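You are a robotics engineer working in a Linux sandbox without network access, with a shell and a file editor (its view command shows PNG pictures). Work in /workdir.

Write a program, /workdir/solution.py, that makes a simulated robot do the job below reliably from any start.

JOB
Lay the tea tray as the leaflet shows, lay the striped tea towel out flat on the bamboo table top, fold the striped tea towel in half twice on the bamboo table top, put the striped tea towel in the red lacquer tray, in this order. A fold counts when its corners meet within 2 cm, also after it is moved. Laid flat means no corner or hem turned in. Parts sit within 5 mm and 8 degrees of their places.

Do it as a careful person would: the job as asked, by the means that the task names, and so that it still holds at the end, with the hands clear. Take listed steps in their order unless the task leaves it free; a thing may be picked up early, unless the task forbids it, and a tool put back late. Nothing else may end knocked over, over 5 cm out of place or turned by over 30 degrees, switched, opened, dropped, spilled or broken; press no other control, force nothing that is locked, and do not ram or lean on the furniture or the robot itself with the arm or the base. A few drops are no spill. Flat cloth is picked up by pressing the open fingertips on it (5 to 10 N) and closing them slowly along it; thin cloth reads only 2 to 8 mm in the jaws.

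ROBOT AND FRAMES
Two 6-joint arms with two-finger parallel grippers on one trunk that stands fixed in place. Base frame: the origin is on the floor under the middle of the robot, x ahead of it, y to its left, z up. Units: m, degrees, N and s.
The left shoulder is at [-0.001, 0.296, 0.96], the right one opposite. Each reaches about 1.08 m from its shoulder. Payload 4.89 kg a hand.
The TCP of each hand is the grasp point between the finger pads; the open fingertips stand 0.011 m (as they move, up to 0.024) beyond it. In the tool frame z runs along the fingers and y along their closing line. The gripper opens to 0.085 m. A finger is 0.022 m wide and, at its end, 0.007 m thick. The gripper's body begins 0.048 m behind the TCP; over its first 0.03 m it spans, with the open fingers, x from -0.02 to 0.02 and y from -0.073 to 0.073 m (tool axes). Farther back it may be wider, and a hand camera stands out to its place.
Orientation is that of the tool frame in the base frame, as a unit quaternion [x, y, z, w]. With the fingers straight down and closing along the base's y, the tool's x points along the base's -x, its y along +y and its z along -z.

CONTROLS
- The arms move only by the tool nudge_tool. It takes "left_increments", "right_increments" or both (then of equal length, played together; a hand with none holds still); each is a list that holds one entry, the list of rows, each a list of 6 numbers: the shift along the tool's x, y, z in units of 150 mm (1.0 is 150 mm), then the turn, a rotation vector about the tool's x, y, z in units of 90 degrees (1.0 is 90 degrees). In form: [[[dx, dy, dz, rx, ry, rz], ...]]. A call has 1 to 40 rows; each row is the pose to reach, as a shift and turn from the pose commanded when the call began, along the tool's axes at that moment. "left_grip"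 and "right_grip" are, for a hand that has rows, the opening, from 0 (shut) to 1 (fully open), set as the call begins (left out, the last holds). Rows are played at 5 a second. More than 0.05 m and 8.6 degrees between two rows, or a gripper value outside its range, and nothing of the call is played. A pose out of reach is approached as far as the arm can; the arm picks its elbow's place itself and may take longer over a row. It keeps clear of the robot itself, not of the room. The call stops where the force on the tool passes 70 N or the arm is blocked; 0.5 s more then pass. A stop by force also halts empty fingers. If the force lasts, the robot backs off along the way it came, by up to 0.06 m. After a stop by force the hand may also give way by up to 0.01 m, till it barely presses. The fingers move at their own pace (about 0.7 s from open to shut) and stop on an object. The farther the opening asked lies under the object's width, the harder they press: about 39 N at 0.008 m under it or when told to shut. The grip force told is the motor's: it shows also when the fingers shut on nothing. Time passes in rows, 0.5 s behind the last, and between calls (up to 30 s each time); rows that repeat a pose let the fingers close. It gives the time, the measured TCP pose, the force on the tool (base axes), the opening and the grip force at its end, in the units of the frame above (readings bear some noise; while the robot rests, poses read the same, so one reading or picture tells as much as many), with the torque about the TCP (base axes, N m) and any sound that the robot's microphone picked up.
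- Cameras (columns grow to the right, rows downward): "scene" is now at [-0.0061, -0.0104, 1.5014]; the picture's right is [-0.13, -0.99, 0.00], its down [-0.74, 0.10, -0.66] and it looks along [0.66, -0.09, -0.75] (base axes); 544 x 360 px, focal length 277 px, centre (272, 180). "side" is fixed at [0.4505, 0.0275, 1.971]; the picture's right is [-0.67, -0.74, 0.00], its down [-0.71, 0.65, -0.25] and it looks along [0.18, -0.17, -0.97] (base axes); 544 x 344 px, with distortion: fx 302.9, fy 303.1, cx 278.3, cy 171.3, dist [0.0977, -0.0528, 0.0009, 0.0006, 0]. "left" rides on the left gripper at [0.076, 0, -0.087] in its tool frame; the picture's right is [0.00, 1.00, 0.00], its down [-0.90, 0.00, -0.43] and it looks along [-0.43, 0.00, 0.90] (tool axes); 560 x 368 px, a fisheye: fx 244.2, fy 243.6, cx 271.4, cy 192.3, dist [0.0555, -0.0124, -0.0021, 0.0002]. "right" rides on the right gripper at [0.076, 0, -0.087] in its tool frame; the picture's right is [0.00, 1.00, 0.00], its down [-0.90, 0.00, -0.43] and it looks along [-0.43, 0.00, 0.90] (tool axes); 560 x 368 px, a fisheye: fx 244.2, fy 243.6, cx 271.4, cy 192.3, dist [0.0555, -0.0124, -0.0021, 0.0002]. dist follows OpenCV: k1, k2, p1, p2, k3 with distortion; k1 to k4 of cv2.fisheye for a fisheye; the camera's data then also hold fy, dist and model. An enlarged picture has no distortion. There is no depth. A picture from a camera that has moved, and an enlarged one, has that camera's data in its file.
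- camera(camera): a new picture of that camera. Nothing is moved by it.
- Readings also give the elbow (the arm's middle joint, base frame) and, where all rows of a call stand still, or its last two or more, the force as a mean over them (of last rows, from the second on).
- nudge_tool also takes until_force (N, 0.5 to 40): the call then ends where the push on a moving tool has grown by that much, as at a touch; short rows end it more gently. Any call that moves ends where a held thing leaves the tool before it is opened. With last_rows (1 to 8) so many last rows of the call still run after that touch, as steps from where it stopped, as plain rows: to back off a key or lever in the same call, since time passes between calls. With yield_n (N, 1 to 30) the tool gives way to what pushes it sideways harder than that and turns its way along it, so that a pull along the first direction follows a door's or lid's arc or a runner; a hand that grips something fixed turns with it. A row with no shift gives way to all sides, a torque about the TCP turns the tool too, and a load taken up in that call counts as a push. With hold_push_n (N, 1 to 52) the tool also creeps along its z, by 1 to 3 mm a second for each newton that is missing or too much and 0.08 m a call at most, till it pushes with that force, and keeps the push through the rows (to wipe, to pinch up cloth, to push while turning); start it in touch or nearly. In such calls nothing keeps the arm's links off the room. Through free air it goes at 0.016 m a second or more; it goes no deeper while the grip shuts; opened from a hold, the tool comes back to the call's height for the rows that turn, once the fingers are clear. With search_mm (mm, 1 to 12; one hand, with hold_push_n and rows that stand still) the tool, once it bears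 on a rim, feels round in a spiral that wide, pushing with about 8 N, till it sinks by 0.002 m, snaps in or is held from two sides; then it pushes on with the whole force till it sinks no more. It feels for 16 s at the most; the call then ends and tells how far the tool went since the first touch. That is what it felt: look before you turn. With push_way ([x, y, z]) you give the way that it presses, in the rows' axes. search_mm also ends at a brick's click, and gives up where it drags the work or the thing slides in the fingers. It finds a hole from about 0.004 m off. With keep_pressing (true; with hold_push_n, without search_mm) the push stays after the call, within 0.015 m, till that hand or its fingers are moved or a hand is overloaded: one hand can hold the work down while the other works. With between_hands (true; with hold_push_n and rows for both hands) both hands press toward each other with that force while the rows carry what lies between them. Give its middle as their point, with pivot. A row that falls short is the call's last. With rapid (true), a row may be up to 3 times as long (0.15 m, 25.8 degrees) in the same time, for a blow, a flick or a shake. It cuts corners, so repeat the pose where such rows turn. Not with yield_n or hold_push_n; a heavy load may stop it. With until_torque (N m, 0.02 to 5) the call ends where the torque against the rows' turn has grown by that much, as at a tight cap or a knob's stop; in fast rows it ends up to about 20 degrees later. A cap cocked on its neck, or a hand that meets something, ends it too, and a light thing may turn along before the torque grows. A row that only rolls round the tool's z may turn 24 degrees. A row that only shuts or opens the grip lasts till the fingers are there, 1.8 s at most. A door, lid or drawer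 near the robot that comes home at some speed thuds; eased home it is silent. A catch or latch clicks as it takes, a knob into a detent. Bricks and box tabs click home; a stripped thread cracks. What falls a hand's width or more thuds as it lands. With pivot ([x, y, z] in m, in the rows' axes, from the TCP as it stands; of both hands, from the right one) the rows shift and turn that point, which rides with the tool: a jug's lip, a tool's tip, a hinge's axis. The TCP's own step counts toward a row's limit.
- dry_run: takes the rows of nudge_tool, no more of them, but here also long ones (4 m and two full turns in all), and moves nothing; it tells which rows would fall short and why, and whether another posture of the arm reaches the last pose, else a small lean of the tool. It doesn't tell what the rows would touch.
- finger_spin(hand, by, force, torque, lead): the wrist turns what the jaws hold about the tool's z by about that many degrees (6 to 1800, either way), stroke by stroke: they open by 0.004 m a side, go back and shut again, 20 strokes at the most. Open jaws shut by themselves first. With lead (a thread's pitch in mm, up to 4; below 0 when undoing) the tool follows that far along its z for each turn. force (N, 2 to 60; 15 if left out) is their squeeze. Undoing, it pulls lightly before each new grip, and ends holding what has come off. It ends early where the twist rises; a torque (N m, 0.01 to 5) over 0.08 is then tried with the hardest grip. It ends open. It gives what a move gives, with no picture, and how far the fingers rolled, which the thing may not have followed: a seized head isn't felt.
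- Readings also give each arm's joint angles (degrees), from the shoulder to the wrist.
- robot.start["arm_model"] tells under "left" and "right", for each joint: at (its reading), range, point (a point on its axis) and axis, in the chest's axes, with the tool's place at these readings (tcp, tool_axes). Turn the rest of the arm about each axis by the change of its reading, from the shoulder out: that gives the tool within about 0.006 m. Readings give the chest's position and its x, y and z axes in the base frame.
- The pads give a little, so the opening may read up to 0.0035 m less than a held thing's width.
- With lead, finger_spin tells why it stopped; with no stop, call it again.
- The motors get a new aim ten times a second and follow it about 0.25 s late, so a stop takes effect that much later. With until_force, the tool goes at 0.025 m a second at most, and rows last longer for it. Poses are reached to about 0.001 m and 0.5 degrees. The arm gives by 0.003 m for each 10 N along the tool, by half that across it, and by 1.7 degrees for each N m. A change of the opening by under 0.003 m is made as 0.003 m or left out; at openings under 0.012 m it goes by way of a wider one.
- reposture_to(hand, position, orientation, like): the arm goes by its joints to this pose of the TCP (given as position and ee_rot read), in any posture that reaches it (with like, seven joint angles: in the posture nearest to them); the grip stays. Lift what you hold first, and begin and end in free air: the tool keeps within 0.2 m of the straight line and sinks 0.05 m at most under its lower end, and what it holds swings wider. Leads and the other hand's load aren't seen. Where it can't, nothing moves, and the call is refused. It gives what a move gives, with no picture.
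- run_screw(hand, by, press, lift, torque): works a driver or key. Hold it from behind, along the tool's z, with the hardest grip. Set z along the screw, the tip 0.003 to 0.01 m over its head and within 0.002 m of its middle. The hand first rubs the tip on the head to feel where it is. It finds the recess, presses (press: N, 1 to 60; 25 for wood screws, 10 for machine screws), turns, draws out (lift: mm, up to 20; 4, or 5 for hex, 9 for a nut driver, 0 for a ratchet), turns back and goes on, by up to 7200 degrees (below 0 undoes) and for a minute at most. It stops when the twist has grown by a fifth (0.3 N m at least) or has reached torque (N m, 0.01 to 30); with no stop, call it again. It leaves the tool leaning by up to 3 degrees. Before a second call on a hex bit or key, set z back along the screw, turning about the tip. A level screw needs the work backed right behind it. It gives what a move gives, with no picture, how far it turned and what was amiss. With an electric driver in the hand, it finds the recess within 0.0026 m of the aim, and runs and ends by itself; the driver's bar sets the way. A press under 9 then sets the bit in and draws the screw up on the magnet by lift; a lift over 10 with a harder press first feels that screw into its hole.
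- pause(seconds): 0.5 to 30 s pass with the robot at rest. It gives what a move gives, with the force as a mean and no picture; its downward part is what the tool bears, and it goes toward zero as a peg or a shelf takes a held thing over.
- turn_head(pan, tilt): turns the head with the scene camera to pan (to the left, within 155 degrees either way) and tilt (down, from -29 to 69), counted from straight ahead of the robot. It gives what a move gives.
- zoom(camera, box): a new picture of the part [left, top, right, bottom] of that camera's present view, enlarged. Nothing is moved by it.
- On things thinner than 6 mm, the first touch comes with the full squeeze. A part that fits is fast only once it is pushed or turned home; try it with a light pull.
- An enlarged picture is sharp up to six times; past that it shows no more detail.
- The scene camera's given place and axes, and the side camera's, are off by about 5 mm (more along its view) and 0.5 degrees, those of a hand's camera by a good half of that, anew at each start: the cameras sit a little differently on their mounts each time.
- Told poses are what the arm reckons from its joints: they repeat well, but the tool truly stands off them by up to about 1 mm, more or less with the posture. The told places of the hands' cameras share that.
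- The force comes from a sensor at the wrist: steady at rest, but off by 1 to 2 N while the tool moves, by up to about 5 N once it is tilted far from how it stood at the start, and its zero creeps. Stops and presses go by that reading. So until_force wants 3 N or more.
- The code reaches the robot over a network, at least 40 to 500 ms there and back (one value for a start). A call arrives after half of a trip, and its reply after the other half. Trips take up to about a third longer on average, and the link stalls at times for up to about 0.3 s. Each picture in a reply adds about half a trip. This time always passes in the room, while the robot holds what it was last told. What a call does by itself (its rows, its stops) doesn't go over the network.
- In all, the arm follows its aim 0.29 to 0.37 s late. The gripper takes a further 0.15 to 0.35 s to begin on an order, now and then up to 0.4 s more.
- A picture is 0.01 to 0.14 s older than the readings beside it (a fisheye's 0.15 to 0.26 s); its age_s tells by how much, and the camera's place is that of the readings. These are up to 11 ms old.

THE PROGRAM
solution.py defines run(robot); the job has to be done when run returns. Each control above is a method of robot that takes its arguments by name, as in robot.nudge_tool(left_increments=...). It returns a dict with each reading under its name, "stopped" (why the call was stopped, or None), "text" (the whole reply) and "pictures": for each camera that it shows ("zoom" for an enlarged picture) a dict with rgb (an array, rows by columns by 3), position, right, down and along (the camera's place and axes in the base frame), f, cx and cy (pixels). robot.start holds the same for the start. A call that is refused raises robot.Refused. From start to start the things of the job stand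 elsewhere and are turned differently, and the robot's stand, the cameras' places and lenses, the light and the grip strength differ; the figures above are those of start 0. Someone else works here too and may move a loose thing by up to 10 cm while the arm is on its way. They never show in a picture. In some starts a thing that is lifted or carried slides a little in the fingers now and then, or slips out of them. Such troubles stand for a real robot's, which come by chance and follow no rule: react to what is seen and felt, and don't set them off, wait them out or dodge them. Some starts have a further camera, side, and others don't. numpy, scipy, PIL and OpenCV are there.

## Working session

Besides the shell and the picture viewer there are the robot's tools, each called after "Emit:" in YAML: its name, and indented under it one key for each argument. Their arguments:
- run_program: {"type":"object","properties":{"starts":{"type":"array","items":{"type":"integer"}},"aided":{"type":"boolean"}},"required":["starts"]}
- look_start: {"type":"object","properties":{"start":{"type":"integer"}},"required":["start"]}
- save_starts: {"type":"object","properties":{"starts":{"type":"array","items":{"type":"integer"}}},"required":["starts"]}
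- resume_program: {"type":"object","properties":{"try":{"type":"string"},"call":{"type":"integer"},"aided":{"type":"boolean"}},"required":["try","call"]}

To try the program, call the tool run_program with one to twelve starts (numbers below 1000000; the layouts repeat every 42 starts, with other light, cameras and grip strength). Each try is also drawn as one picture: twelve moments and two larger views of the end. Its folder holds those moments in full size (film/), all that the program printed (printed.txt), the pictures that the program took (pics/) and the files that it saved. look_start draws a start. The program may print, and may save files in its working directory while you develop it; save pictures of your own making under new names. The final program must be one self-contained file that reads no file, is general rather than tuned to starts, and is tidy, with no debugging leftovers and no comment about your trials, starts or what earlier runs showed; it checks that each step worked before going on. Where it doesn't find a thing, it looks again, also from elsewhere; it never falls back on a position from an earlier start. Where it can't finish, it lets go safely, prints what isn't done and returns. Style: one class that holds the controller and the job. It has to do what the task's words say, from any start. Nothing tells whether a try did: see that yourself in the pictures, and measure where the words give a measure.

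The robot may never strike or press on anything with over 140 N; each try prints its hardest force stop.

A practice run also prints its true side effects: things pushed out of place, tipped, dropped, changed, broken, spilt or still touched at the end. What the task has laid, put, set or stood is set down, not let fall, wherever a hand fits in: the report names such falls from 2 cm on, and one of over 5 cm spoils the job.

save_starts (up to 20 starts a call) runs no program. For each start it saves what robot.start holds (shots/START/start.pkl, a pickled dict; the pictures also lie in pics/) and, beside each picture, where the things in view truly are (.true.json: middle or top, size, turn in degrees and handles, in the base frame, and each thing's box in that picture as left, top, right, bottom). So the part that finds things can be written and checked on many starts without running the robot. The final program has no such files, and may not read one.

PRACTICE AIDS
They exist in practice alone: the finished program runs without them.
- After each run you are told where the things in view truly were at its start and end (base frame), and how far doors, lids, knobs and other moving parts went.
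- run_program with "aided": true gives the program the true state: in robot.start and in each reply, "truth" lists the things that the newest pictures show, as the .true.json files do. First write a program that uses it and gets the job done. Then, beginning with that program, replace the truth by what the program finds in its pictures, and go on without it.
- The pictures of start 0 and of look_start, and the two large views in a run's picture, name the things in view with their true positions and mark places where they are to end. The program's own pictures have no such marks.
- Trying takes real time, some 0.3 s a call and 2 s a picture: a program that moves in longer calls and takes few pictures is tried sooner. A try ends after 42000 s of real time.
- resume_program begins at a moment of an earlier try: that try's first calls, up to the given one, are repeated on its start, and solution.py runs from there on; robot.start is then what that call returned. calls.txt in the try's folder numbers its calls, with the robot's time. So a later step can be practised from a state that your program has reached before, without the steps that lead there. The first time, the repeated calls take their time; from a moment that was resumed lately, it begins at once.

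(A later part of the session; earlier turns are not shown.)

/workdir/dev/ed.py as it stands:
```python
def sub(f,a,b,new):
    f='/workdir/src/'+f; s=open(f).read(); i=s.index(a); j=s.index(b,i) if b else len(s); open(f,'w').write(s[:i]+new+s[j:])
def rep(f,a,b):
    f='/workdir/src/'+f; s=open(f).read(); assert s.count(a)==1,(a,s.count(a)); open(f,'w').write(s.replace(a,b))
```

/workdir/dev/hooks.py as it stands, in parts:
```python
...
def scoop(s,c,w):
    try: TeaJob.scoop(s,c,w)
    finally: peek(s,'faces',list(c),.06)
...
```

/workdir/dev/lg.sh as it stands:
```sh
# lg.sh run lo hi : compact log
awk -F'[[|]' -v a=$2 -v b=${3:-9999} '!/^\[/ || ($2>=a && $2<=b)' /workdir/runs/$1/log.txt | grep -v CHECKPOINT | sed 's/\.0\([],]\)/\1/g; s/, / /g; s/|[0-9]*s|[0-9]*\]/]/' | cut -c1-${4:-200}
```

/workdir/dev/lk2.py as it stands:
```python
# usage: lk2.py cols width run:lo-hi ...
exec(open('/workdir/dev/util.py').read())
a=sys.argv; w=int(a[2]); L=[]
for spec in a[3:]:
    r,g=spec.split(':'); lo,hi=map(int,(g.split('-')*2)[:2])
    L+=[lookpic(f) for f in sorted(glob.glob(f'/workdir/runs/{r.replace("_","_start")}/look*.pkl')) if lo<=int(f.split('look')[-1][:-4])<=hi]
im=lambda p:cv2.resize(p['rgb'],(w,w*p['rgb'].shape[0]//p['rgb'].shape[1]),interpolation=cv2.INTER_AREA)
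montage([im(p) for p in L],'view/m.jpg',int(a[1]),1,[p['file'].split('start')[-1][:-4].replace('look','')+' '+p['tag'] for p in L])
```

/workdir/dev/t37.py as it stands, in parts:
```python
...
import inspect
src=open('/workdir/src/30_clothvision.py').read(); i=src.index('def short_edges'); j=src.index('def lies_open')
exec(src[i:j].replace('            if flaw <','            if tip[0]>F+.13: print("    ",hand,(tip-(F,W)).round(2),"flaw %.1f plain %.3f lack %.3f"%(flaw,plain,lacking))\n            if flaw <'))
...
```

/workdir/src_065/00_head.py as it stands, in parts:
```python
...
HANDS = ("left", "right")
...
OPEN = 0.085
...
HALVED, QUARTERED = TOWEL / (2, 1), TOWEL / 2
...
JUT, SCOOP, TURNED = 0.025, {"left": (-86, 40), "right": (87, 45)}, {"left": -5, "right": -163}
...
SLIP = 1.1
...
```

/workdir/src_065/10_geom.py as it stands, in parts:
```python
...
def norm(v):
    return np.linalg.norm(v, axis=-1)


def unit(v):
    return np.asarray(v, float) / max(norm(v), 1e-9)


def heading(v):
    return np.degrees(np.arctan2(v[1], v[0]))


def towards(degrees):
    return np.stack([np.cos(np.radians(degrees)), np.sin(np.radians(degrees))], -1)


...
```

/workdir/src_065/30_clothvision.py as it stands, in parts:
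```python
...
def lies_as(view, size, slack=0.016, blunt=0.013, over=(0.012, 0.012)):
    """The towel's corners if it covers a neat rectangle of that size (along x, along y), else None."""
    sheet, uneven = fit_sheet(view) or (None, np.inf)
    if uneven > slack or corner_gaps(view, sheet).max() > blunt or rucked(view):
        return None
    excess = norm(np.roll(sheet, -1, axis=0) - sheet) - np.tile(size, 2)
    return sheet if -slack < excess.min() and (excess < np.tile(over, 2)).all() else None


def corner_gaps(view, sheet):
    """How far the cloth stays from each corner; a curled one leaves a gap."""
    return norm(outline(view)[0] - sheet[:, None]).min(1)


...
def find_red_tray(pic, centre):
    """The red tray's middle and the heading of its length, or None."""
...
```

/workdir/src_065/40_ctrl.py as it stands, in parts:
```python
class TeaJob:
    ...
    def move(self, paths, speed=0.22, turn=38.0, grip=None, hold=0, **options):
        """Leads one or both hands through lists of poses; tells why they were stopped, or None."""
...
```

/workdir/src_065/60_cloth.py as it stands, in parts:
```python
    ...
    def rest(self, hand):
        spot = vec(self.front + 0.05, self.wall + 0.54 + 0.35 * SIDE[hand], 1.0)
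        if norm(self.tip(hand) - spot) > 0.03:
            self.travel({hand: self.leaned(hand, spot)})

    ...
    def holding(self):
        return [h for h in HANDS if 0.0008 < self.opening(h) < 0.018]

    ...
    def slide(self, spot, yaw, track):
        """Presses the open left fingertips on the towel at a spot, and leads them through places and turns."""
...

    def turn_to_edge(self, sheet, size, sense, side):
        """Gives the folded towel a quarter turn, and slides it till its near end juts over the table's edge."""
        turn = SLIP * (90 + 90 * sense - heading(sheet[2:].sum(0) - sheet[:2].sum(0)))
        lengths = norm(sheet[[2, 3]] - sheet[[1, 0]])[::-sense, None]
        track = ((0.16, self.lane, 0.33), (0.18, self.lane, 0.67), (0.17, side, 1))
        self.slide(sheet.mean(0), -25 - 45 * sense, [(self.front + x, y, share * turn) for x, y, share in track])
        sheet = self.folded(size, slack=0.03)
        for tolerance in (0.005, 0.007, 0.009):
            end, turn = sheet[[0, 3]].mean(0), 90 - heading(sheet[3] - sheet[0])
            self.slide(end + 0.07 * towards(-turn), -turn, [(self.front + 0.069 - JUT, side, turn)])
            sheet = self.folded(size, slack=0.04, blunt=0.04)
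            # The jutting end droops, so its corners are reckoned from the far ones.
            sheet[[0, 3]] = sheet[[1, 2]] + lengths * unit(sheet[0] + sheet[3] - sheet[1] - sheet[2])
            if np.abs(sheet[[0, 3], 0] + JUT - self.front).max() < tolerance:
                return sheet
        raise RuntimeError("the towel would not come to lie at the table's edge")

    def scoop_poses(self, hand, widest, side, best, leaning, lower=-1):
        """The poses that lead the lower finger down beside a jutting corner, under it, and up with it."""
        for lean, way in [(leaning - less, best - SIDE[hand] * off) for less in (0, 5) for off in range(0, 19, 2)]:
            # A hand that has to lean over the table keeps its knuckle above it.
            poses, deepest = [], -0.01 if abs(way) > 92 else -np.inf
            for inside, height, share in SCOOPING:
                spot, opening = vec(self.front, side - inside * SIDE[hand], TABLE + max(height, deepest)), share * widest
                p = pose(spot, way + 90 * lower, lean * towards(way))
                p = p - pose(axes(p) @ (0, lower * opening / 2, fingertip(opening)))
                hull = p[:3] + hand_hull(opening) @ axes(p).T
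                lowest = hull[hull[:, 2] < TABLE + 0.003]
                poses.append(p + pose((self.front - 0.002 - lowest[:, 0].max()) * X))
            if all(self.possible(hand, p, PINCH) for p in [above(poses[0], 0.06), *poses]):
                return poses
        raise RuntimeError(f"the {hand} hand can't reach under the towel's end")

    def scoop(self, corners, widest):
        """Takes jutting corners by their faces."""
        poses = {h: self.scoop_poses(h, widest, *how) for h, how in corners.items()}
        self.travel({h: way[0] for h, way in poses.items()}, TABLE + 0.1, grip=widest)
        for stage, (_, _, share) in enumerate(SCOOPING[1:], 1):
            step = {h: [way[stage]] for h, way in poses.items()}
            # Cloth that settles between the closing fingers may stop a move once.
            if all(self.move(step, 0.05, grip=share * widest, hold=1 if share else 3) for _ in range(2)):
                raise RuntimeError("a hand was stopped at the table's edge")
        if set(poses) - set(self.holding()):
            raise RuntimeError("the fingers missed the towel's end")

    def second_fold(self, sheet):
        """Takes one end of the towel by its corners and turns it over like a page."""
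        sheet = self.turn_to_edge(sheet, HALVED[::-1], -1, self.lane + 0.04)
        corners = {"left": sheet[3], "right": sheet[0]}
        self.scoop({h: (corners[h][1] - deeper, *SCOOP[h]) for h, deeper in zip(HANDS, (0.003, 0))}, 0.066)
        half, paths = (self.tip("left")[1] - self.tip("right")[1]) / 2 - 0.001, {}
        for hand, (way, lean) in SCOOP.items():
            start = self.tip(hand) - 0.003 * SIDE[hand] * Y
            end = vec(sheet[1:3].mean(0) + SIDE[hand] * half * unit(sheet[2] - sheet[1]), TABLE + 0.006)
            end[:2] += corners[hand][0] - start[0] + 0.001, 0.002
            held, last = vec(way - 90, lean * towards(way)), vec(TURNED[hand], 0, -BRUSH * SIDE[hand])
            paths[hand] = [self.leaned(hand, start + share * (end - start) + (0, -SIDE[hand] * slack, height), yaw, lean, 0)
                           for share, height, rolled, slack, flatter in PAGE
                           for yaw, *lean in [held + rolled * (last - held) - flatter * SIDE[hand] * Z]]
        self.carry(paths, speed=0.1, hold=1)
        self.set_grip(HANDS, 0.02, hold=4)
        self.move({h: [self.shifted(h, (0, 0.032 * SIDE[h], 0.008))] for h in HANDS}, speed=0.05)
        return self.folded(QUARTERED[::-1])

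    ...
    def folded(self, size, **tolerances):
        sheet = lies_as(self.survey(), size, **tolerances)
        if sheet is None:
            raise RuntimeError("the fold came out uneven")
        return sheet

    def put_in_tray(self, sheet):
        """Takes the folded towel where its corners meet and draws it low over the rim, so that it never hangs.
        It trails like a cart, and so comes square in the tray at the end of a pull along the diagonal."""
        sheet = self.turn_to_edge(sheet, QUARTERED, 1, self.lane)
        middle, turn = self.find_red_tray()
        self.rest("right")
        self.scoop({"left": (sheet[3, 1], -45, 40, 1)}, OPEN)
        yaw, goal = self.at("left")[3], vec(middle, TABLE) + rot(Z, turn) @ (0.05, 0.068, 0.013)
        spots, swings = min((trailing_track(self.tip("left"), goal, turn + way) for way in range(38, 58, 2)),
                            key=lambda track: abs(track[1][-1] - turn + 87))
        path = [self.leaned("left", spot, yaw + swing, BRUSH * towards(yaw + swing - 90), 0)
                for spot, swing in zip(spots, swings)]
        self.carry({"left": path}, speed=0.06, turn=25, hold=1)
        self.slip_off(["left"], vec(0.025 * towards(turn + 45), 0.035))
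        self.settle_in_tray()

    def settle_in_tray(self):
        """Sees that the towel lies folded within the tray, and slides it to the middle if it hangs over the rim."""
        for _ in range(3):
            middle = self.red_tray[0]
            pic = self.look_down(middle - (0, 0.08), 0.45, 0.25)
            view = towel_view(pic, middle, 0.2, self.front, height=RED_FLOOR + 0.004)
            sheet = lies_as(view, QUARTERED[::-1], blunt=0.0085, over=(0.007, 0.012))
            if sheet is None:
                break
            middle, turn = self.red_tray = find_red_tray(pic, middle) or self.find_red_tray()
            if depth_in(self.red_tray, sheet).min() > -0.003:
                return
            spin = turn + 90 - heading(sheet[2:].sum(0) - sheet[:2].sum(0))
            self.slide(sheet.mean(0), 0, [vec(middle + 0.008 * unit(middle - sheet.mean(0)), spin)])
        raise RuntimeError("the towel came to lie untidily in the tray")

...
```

```bash
cd /workdir; sh dev/lg.sh 065_start86 440 456 230; sh dev/lg.sh 065_start86 660 682 230; sh dev/lg.sh 065_start107 190 246 200 | grep -v push; python3 dev/lk2.py 4 440 065_86:433-454 065_86:657-679 065_107:202-202 065_107:224-245
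```

```text
Taking the towel anew: the towel has left the fingers.
Taking the towel anew: the towel has left the fingers.
Taking the towel anew: the towel has left the fingers.
Taking the towel anew: the towel has left the fingers.
[445] TOWEL faces [[-19 529 27] [-20 523 22] [-24 530 36] [-19 532 32]] 0.25 0.776 [0.0043 0.0853]
[445]    tips [[-5 516 7] [50 191 259]] [[-0.6 0.5 5.1] [-0.6 0.3 0]]
[448] TOWEL carry [[281 853 39] [276 855 34] [281 860 48] [282 855 44]] 0.25 0.788 [0.0043 0.0853]
[449] TOWEL laid [[281 853 40] [276 855 34] [281 860 48] [282 855 44]] 0.25 0.788 [0.0043 0.0853]
[449]    tips [[268 844 17] [50 191 259]] [[-1.5 0 1.6] [-0.8 0 0]]
[454] TOWEL check2 [[296 865 5] [287 864 5] [297 871 18] [296 867 6]] 0.26 0.762 [0.0223 0.0853]
[454] SHEET False ([152 187 149 177] 0.0012 [2 10 1 1]) area 1.047
Taking the towel anew: the towel came to lie untidily in the tray.
[454] put_towel_down [] -> None
[456] find_red_tray [] -> [[0.6418 0.1974] -12.3807]
Taking the towel anew: the fingers missed the towel's end.
Taking the towel anew: the fold came out uneven.
Traceback (most recent call last):
  File "solution.py" line 1886 in run
    s.work(); s.log('END')
    ~~~~~~^^
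  File "solution.py" line 1737 in work
    step()
    ~~~~^^
  File "solution.py" line 1721 in put_towel_away
    return self.put_in_tray(self.second_fold(self.first_fold(self.spread_towel(lying))))
                                                             ~~~~~~~~~~~~~~~~~^^^^^^^
  File "solution.py" line 1405 in spread_towel
    sheet = lies_as(view TOWEL 0.012 0.035)
  File "solution.py" line 1857 in lies_as
    if time.time()-S.t0>LIMIT and size.prod()>.1: raise KeyError('time')
                                                  ^^^^^^^^^^^^^^^^^^^^^^
KeyError: 'time'

Taking the towel anew: the towel has left the fingers.
Taking the towel anew: the towel has left the fingers.
Taking the towel anew: the towel has left the fingers.
Taking the towel anew: the towel has left the fingers.
Taking the towel anew: the towel came to lie untidily in the tray.
[661]    push 9 [8.5]
[663] STOP stopped in row 12 (left hand): the held thing left the tool; the commanded pose is now the measured one
[667] TOWEL check2 [[-27 539 6] [-24 535 -3] [-24 533 -4] [-20 530 -14]] 0.25 0.756 [0.0853 0.0853]
[667] SHEET True ([171 151 169 151] 0.001 [2 2 5 1]) area 0.989
[669] find_red_tray [] -> [[0.6416 0.1976] -12.3954]
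[679] TOWEL faces [[-29 509 -6] [-22 507 -14] [-23 503 -14] [-19 502 -20]] 0.26 0.756 [0 0.0853]
[679]    tips [[-6 519 5] [51 189 262]] [[-0.8 0.9 -0.1] [0 -0.4 -0.2]]
Taking the towel anew: the fingers missed the towel's end.
[679] put_towel_down [] -> None
[682] find_red_tray [] -> [[0.6419 0.1979] -12.5288]
Taking the towel anew: the fold came out uneven.
Traceback (most recent call last):
  File "solution.py" line 1886 in run
    s.work(); s.log('END')
    ~~~~~~^^
  File "solution.py" line 1737 in work
    step()
    ~~~~^^
  File "solution.py" line 1721 in put_towel_away
    return self.put_in_tray(self.second_fold(self.first_fold(self.spread_towel(lying))))
                                                             ~~~~~~~~~~~~~~~~~^^^^^^^
  File "solution.py" line 1405 in spread_towel
    sheet = lies_as(view TOWEL 0.012 0.035)
  File "solution.py" line 1857 in lies_as
    if time.time()-S.t0>LIMIT and size.prod()>.1: raise KeyError('time')
                                                  ^^^^^^^^^^^^^^^^^^^^^^
KeyError: 'time'

[195] TOWEL faces [[283 589 1] [273 588 8] [-19 592 27] [-9 591 25]] 0.51 0.767 [0.0025 0.0025]
[195]    tips [[-13 574 5] [-13 446 5]] [[0.2 -7.4 -0.1] [-2.3 12.4 0.7]]
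[197] TOWEL carry [[283 590 1] [274 589 9] [267 581 35] [263 578 32]] 0.24 0.775 [0.0028 0.0028]
[202] TOWEL check2 [[284 610 1] [275 609 6] [273 617 7] [275 614 8]] 0.25 0.76 [0.0204 0.0851]
[202] SHEET True ([133 185 144 178] 0.0014 [1 3 5 2]) area 0.972
[205] TOWEL close [[284 610 1] [275 609 6] [273 617 7] [275 614 8]] 0.25 0.76 [0.0851 0.0851]
[210] STOP stopped in row 12 (left hand): the held thing left the tool; the commanded pose is now the measured one
[214] TOWEL check2 [[74 536 1] [75 527 6] [67 525 6] [69 527 7]] 0.25 0.762 [0.0851 0.0851]
[214] SHEET True ([176 133 187 150] 0.0012 [4 2 2 8]) area 0.990
[220] STOP stopped in row 12 (left hand): the held thing left the tool; the commanded pose is now the measured one
[224] TOWEL check2 [[-13 547 -8] [-16 538 2] [-24 538 2] [-21 541 2]] 0.25 0.762 [0.0851 0.0851]
[224] SHEET True ([166 133 177 152] 0.0015 [10 1 3 6]) area 0.935
[226] find_red_tray [] -> [[0.7329 0.1418] -0.9793]
[236] TOWEL faces [[-5 542 25] [-8 536 24] [-16 535 32] [-14 540 37]] 0.24 0.777 [0.0073 0.0851]
[236]    tips [[-6 515 6] [52 190 259]] [[-1 0.7 3] [0.6 1.2 -0.5]]
[239] TOWEL carry [[325 848 39] [316 853 38] [315 861 45] [320 859 50]] 0.25 0.79 [0.0048 0.0851]
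[240] TOWEL laid [[325 848 39] [316 853 37] [315 861 45] [320 859 50]] 0.25 0.79 [0.0048 0.0851]
[240]    tips [[298 852 18] [52 190 259]] [[1.2 -2 2.1] [0.5 1.4 -0.1]]
[245] TOWEL check2 [[337 860 5] [329 863 8] [329 872 7] [333 869 7]] 0.26 0.766 [0.0216 0.0851]
[245] SHEET False ([137 189 149 179] 0.0021 [1 8 9 5]) area 1.007
Taking the towel anew: the towel came to lie untidily in the tray.
[245] put_towel_down [] -> None
```

View /workdir/view/m.jpg

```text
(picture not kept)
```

```bash
cd /workdir/dev; cat > p_tmp.py <<'EOF'
from ed import *
rep('30_clothvision.py','corner_gaps(view, sheet).max() > blunt or','(corner_gaps(view, sheet) > blunt).any() or')
rep('60_cloth.py','blunt=0.0085, over','blunt=(0.013, 0.013, 0.0085, 0.013), over')
sub('60_cloth.py','    def turn_to_edge(','    def scoop_poses(','''    def turn_to_edge(self, sheet, size, sense, side):
        """Gives the folded towel a quarter turn, and slides it till its near end juts over the table's edge.
        Yields its corners when it lies so; if that end is missed, it is slid there anew."""
        turn = SLIP * (90 + 90 * sense - heading(sheet[2:].sum(0) - sheet[:2].sum(0)))
        lengths = norm(sheet[[2, 3]] - sheet[[1, 0]])[::-sense, None]
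        track = ((0.16, self.lane, 0.33), (0.18, self.lane, 0.67), (0.17, side, 1))
        self.slide(sheet.mean(0), -25 - 45 * sense, [(self.front + x, y, share * turn) for x, y, share in track])
        sheet = self.folded(size, slack=0.03)
        for tolerance in (0.005, 0.007, 0.009, 0.009):
            end, turn = sheet[[0, 3]].mean(0), 90 - heading(sheet[3] - sheet[0])
            self.slide(end + 0.07 * towards(-turn), -turn, [(self.front + 0.069 - JUT, side, turn)])
            sheet = self.jutting(size, lengths)
            if np.abs(sheet[[0, 3], 0] + JUT - self.front).max() < tolerance:
                yield sheet
                sheet = self.jutting(size, lengths)
        raise RuntimeError("the towel's end could not be taken at the table's edge")

    def jutting(self, size, lengths):
        """The towel's corners at the table's edge. The near ones droop, so they are reckoned from the far ones."""
        sheet = self.folded(size, slack=0.04, blunt=0.04)
        sheet[[0, 3]] = sheet[[1, 2]] + lengths * unit(sheet[0] + sheet[3] - sheet[1] - sheet[2])
        return sheet

''')
rep('60_cloth.py','''"""Takes jutting corners by their faces."""''','''"""Takes jutting corners by their faces, and tells whether it got them all."""''')
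rep('60_cloth.py','''        if set(poses) - set(self.holding()):
            raise RuntimeError("the fingers missed the towel's end")
''','''        if set(poses) <= set(self.holding()):
            return True
        self.move({h: [way[3], way[0]] for h, way in poses.items()}, 0.03, grip=widest)
        return False
''')
rep('60_cloth.py','''        sheet = self.turn_to_edge(sheet, HALVED[::-1], -1, self.lane + 0.04)
        corners = {"left": sheet[3], "right": sheet[0]}
        self.scoop({h: (corners[h][1] - deeper, *SCOOP[h]) for h, deeper in zip(HANDS, (0.003, 0))}, 0.066)
''','''        for sheet in self.turn_to_edge(sheet, HALVED[::-1], -1, self.lane + 0.04):
            corners = {"left": sheet[3] - (0, 0.003), "right": sheet[0]}
            if self.scoop({h: (corner[1], *SCOOP[h]) for h, corner in corners.items()}, 0.066):
                break
''')
rep('60_cloth.py','start[0] + 0.001, 0.002','start[0] + 0.0025, 0.002')
rep('60_cloth.py','''        sheet = self.turn_to_edge(sheet, QUARTERED, 1, self.lane)
        middle, turn = self.find_red_tray()
        self.rest("right")
        self.scoop({"left": (sheet[3, 1], -45, 40, 1)}, OPEN)
''','''        for sheet in self.turn_to_edge(sheet, QUARTERED, 1, self.lane):
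            self.find_red_tray()
            self.rest("right")
            if self.scoop({"left": (sheet[3, 1], -45, 40, 1)}, OPEN):
                break
        middle, turn = self.red_tray
''')
EOF
python3 p_tmp.py; sed -i 's/try: TeaJob.scoop(s,c,w)$/try: return TeaJob.scoop(s,c,w)/' hooks.py; cat t32.py; cat fake.py; cat e27.py; cat blob.py; grep -n "def resumed" -A22 debug.py; grep -n "def checkpoint" -A8 debug.py
```

```text
from fake import *
import fake as K
def two(a):
    s=fake(*a); F=s.front; c=rect(vec(F+.198,s.lane),TOWEL); out=None
    look=lambda:s.look_down(vec(F+.2,s.lane+.03),.47,.31); s.survey=look
    nxt=iter([rect(vec(F+.12,s.lane),HALVED),rect(vec(F+.17,s.lane+.04),HALVED[::-1]),rect(vec(F+.128,s.lane+.04),HALVED[::-1]),rect(vec(F+.2,s.lane+.04),QUARTERED[::-1]),rect(vec(F+.17,s.lane),QUARTERED),rect(vec(F+.068,s.lane),QUARTERED)])
    s.folded=lambda *a,**k:(look(),next(nxt))[1]; look()
    last=iter([rect(s.red_tray[0]-(.03,.03),QUARTERED[::-1],a[3]),rect(s.red_tray[0],QUARTERED[::-1],a[3])])
    K.towel_view=lambda *a,**k:1; K.lies_as=lambda *a,**k:next(last)
    ends=[]; so=s.slip_off
    s.slip_off=lambda h,by:(ends.append(s.at('left')[3:].round().tolist()),so(h,by))
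    try:
        for k in range(4): s.stroke_out(c,k,.012); look()
        s.put_in_tray(s.second_fold(s.first_fold(c)))
    except RuntimeError as e: out=traceback.format_exc()[-400:]
    return a,out,s.notes,s.gaps,ends[-1:]
if __name__=='__main__':
    import multiprocessing as mp
    for r in mp.Pool(2).imap(two,[(.335,-.585,(.15,.765),0),(.535,-.69,(.3,.76),-19),(.335,-.69,(.23,.76),-24),(.535,-.585,(.15,.79),-5),(.38,-.585,(.31,.8),18),(.38,-.64,(.14,.75),2),(.485,-.64,(.3,.76),-3),(.535,-.635,(.3,.8),18)]): print(str(r).replace('np.float64','').replace('.0,',',').replace('.0]',']'))
exec(open('/workdir/dev/util.py').read())
exec(compile(''.join(open(f).read() for f in sorted(glob.glob('/workdir/src/[4-8]*.py'))),'job','exec'))
import types,traceback
class Fake(TeaJob):
    def play(s,rows,grip=None,**o):
        s.now=dict(s.now); who=[f.name for f in traceback.extract_stack() if f.filename=='job'][:2]
        for k in list(range(0,len(next(iter(rows.values()))),3))+[-1]:
            for h,P in rows.items():
                j=s.posture(h,P[k])
                if j is None:
                    j=s.joints(h)
                    s.notes.add((h,*who,str((P[k]-vec(s.front,s.lane,TABLE,0,0,0)).round(2).tolist())))
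                J=np.array(s.now[h+'_joint angles']); J[s.arm[h]['keep']]=j
                s.now.update({h+'_position':P[k][:3],h+'_ee_rot':Rotation.from_matrix(axes(P[k])).as_quat(),h+'_joint angles':J})
                if grip is not None: s.now[h+'_gripper_width']=max(grip,.003)
            B=[np.vstack([arm_balls(s.arm[h],s.joints(h)),np.c_[s.frame(h)[0]+hand_hull(s.opening(h))@s.frame(h)[1].T,np.zeros(len(hand_hull(0)))]]) for h in HANDS]
            for h,b in zip(HANDS,B):
                m,t=s.red_tray; over=(np.abs((b[:,:2]-m)@rot(Z,t)[:2,:2])<RED_TRAY/2+.003).all(1); b=b[norm(b[:,:3]-s.tip(h))>.0]
                far=norm(b[:,:3]-s.tip(h))>.06; top=np.maximum(TABLE+.018*over,map_height(s.fix,b[:,:3]))
                c=(np.hypot(np.maximum(s.front-b[:,0],0),np.maximum(b[:,2]-top,0))-b[:,3])[far].min()
                w=forward(s.arm[h],s.joints(h))[2][4]
                if w[0]<.25 and w[2]<.865: s.gaps[('body',h,*who)]=min(round(w[2],3),s.gaps.get(('body',h,*who),1))
                w=s.wall_room(h,s.at(h),s.opening(h))
                if w is not None and w<.012: s.gaps[('wall',h,*who)]=min(round(w,3),s.gaps.get(('wall',h,*who),1))
                if c<.015: s.gaps[('room',h,*who)]=min(round(c,3),s.gaps.get(('room',h,*who),1))
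            g=(norm(B[0][:,None,:3]-B[1][None,:,:3])-B[0][:,3:]-B[1][:,3]).min()
            if g<.012: s.gaps[tuple(who)]=min(round(g,3),s.gaps.get(tuple(who),1))
    def look(s,*a): return None
def fake(F,W,M,turn,back=.393):
    s=Fake(types.SimpleNamespace(start=pickle.load(open('/workdir/shots/0/start.pkl','rb')))); s.notes=set(); s.gaps={}
    s.front,s.wall,s.back,s.tray,s.red_tray=F,W,F+back,vec(F+.297,W+.15,90),(vec(F,W)+M,turn)
    s.seated={k:place_of(s.tray,k) for k in range(5)}
    globals()['find_red_tray']=lambda *a:s.red_tray
    s.fix=s.fixtures(); s.find_red_tray(); return s
def rect(c,size,a=0): return c+np.array([(-1,-1),(1,-1),(1,1),(-1,1)])*size/2@rot(Z,a)[:2,:2].T
def one(a):
    s=fake(*a); F=s.front; c=rect(vec(F+.198,s.lane),TOWEL); out=[]
    def t(name,f):
        try: r=f(); return r
        except RuntimeError as e: out.append((name,str(e)))
    for w,idx in ((-X,(3,0)),(X,(2,1))):
        ends={h:(c[i],-SIDE[h]*Y[:2],-w[:2]) for h,i in zip(HANDS,idx)}
        y=t('edge',lambda:s.take_edge(ends)); out.append([s.at(h)[3:].round().tolist() for h in HANDS])
        if y: t('lay',lambda:(s.lay_flat if w[0]<0 else s.draw_over_edge)(y))
        t('look',lambda:s.look_down(vec(F+.2,s.lane+.03),.47,.31))
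    s.take_edge({h:(c[i],-SIDE[h]*Y[:2],X[:2]) for h,i in zip(HANDS,(3,0))}); t('doubled',s.lay_doubled)
    for k in range(4): t('stroke',lambda:s.stroke_out(c,k)); out.append(s.at('left' if k>1 else 'right')[3:].round().tolist())
    nxt=iter([rect(vec(F+.195,s.lane+.045),TOWEL/(1,2)),rect(vec(F+.18,s.lane+.02),TOWEL/2),rect(s.red_tray[0]-.235*towards(a[3]+90),TOWEL[::-1]/2,a[3])])
    s.folded=lambda size:(s.look_down(vec(F+.2,s.lane+.03),.47,.31),next(nxt))[1]
    s.look_down(vec(F+.2,s.lane+.03),.47,.31)
    globals()['towel_view']=globals()['lies_as']=lambda *a:1
    t('fold',lambda:s.put_in_tray(s.fold_across(s.fold_lengthwise(c))))
    for h in HANDS: s.rest(h)
    return a,out,s.notes,s.gaps
if __name__=='__main__':
    import multiprocessing as mp
    A=[(F,W,M,t) for F,W in ((.335,-.585),(.535,-.69)) for M,t in (((.31,.8),-5),((.23,.76),-24))]
    for r in mp.Pool(2).imap(one,A): print(str(r).replace('np.float64','').replace('.0,',',').replace('.0]',']'))
def run(robot):
    global S
    s=S=resumed(robot)
    def first(sheet,size,sense,side):
        del s.turn_to_edge
        sheet=s.folded(size,slack=.04,blunt=.04)
        sheet[[0,3]]=sheet[[1,2]]+np.array([[.292],[.304]])*unit(sheet[0]+sheet[3]-sheet[1]-sheet[2]); return sheet
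    global checkpoint
    checkpoint=lambda *a:None
    s.turn_to_edge=first
    def carry(paths,speed,**k):
        fine={h:[q for a,b in zip([s.at(h)]+p,p) for q in ((a+b)/2,b)] for h,p in paths.items()}
        for i in range(len(fine['left'])):
            s.move({h:[p[i]] for h,p in fine.items()},speed,hold=2)
            s.tag='step'; s.look_ahead((s.tip('left')+s.tip('right'))/2-.02*Z,.13)
            s.log('step',i,np.round(1000*(s.tip('left')-s.tip('right'))),s.now['left_force'],s.now['right_force'])
    s.carry=carry
    try: s.second_fold(None); meet(s,'end')
    except Exception: print(traceback.format_exc())
# usage: blob.py start (statefile | python dict)
import sys,pickle,base64,zlib,numpy as np
st=pickle.load(open(f'/workdir/shots/{sys.argv[1]}/start.pkl','rb'))
for p in st['pictures'].values(): p['rgb']=p['rgb']*0
state=pickle.load(open(sys.argv[2],'rb')) if sys.argv[2].endswith('.pkl') else eval(sys.argv[2])
open('/workdir/solution.py','a').write('\nBLOB=%r\n'%base64.b64encode(zlib.compress(pickle.dumps((st,state)))).decode())
87:def resumed(robot):
88-    first, state = pickle.loads(zlib.decompress(base64.b64decode(BLOB)))
89-    s = Dev(types.SimpleNamespace(start=first)); s.robot = robot; s.__dict__.update(state)
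90-    s.call('pause', seconds=0.5)
91-    return s
84:def checkpoint(s, name=''):
85-    d = {k: v for k, v in s.__dict__.items() if k not in ('robot', 'first', 'now', 't0')}
86-    pickle.dump(d, open(f'state{s.n:03d}.pkl', 'wb')); s.log('CHECKPOINT', s.n, name)
87-def resumed(robot):
88-    first, state = pickle.loads(zlib.decompress(base64.b64decode(BLOB)))
89-    s = Dev(types.SimpleNamespace(start=first)); s.robot = robot; s.__dict__.update(state)
90-    s.call('pause', seconds=0.5)
91-    return s
```

```bash
cd /workdir; ls; wc -l src/*.py
```

```text
dev
pics
runs
shots
solution.py
src
src_033
src_035
src_042
src_044
src_051
src_052
src_059
src_064
src_065
start0
view
   76 src/00_head.py
  144 src/10_geom.py
  155 src/20_vision.py
  197 src/25_teavision.py
  190 src/30_clothvision.py
  158 src/40_ctrl.py
  319 src/50_tea.py
  517 src/60_cloth.py
    4 src/90_run.py
 1760 total
```

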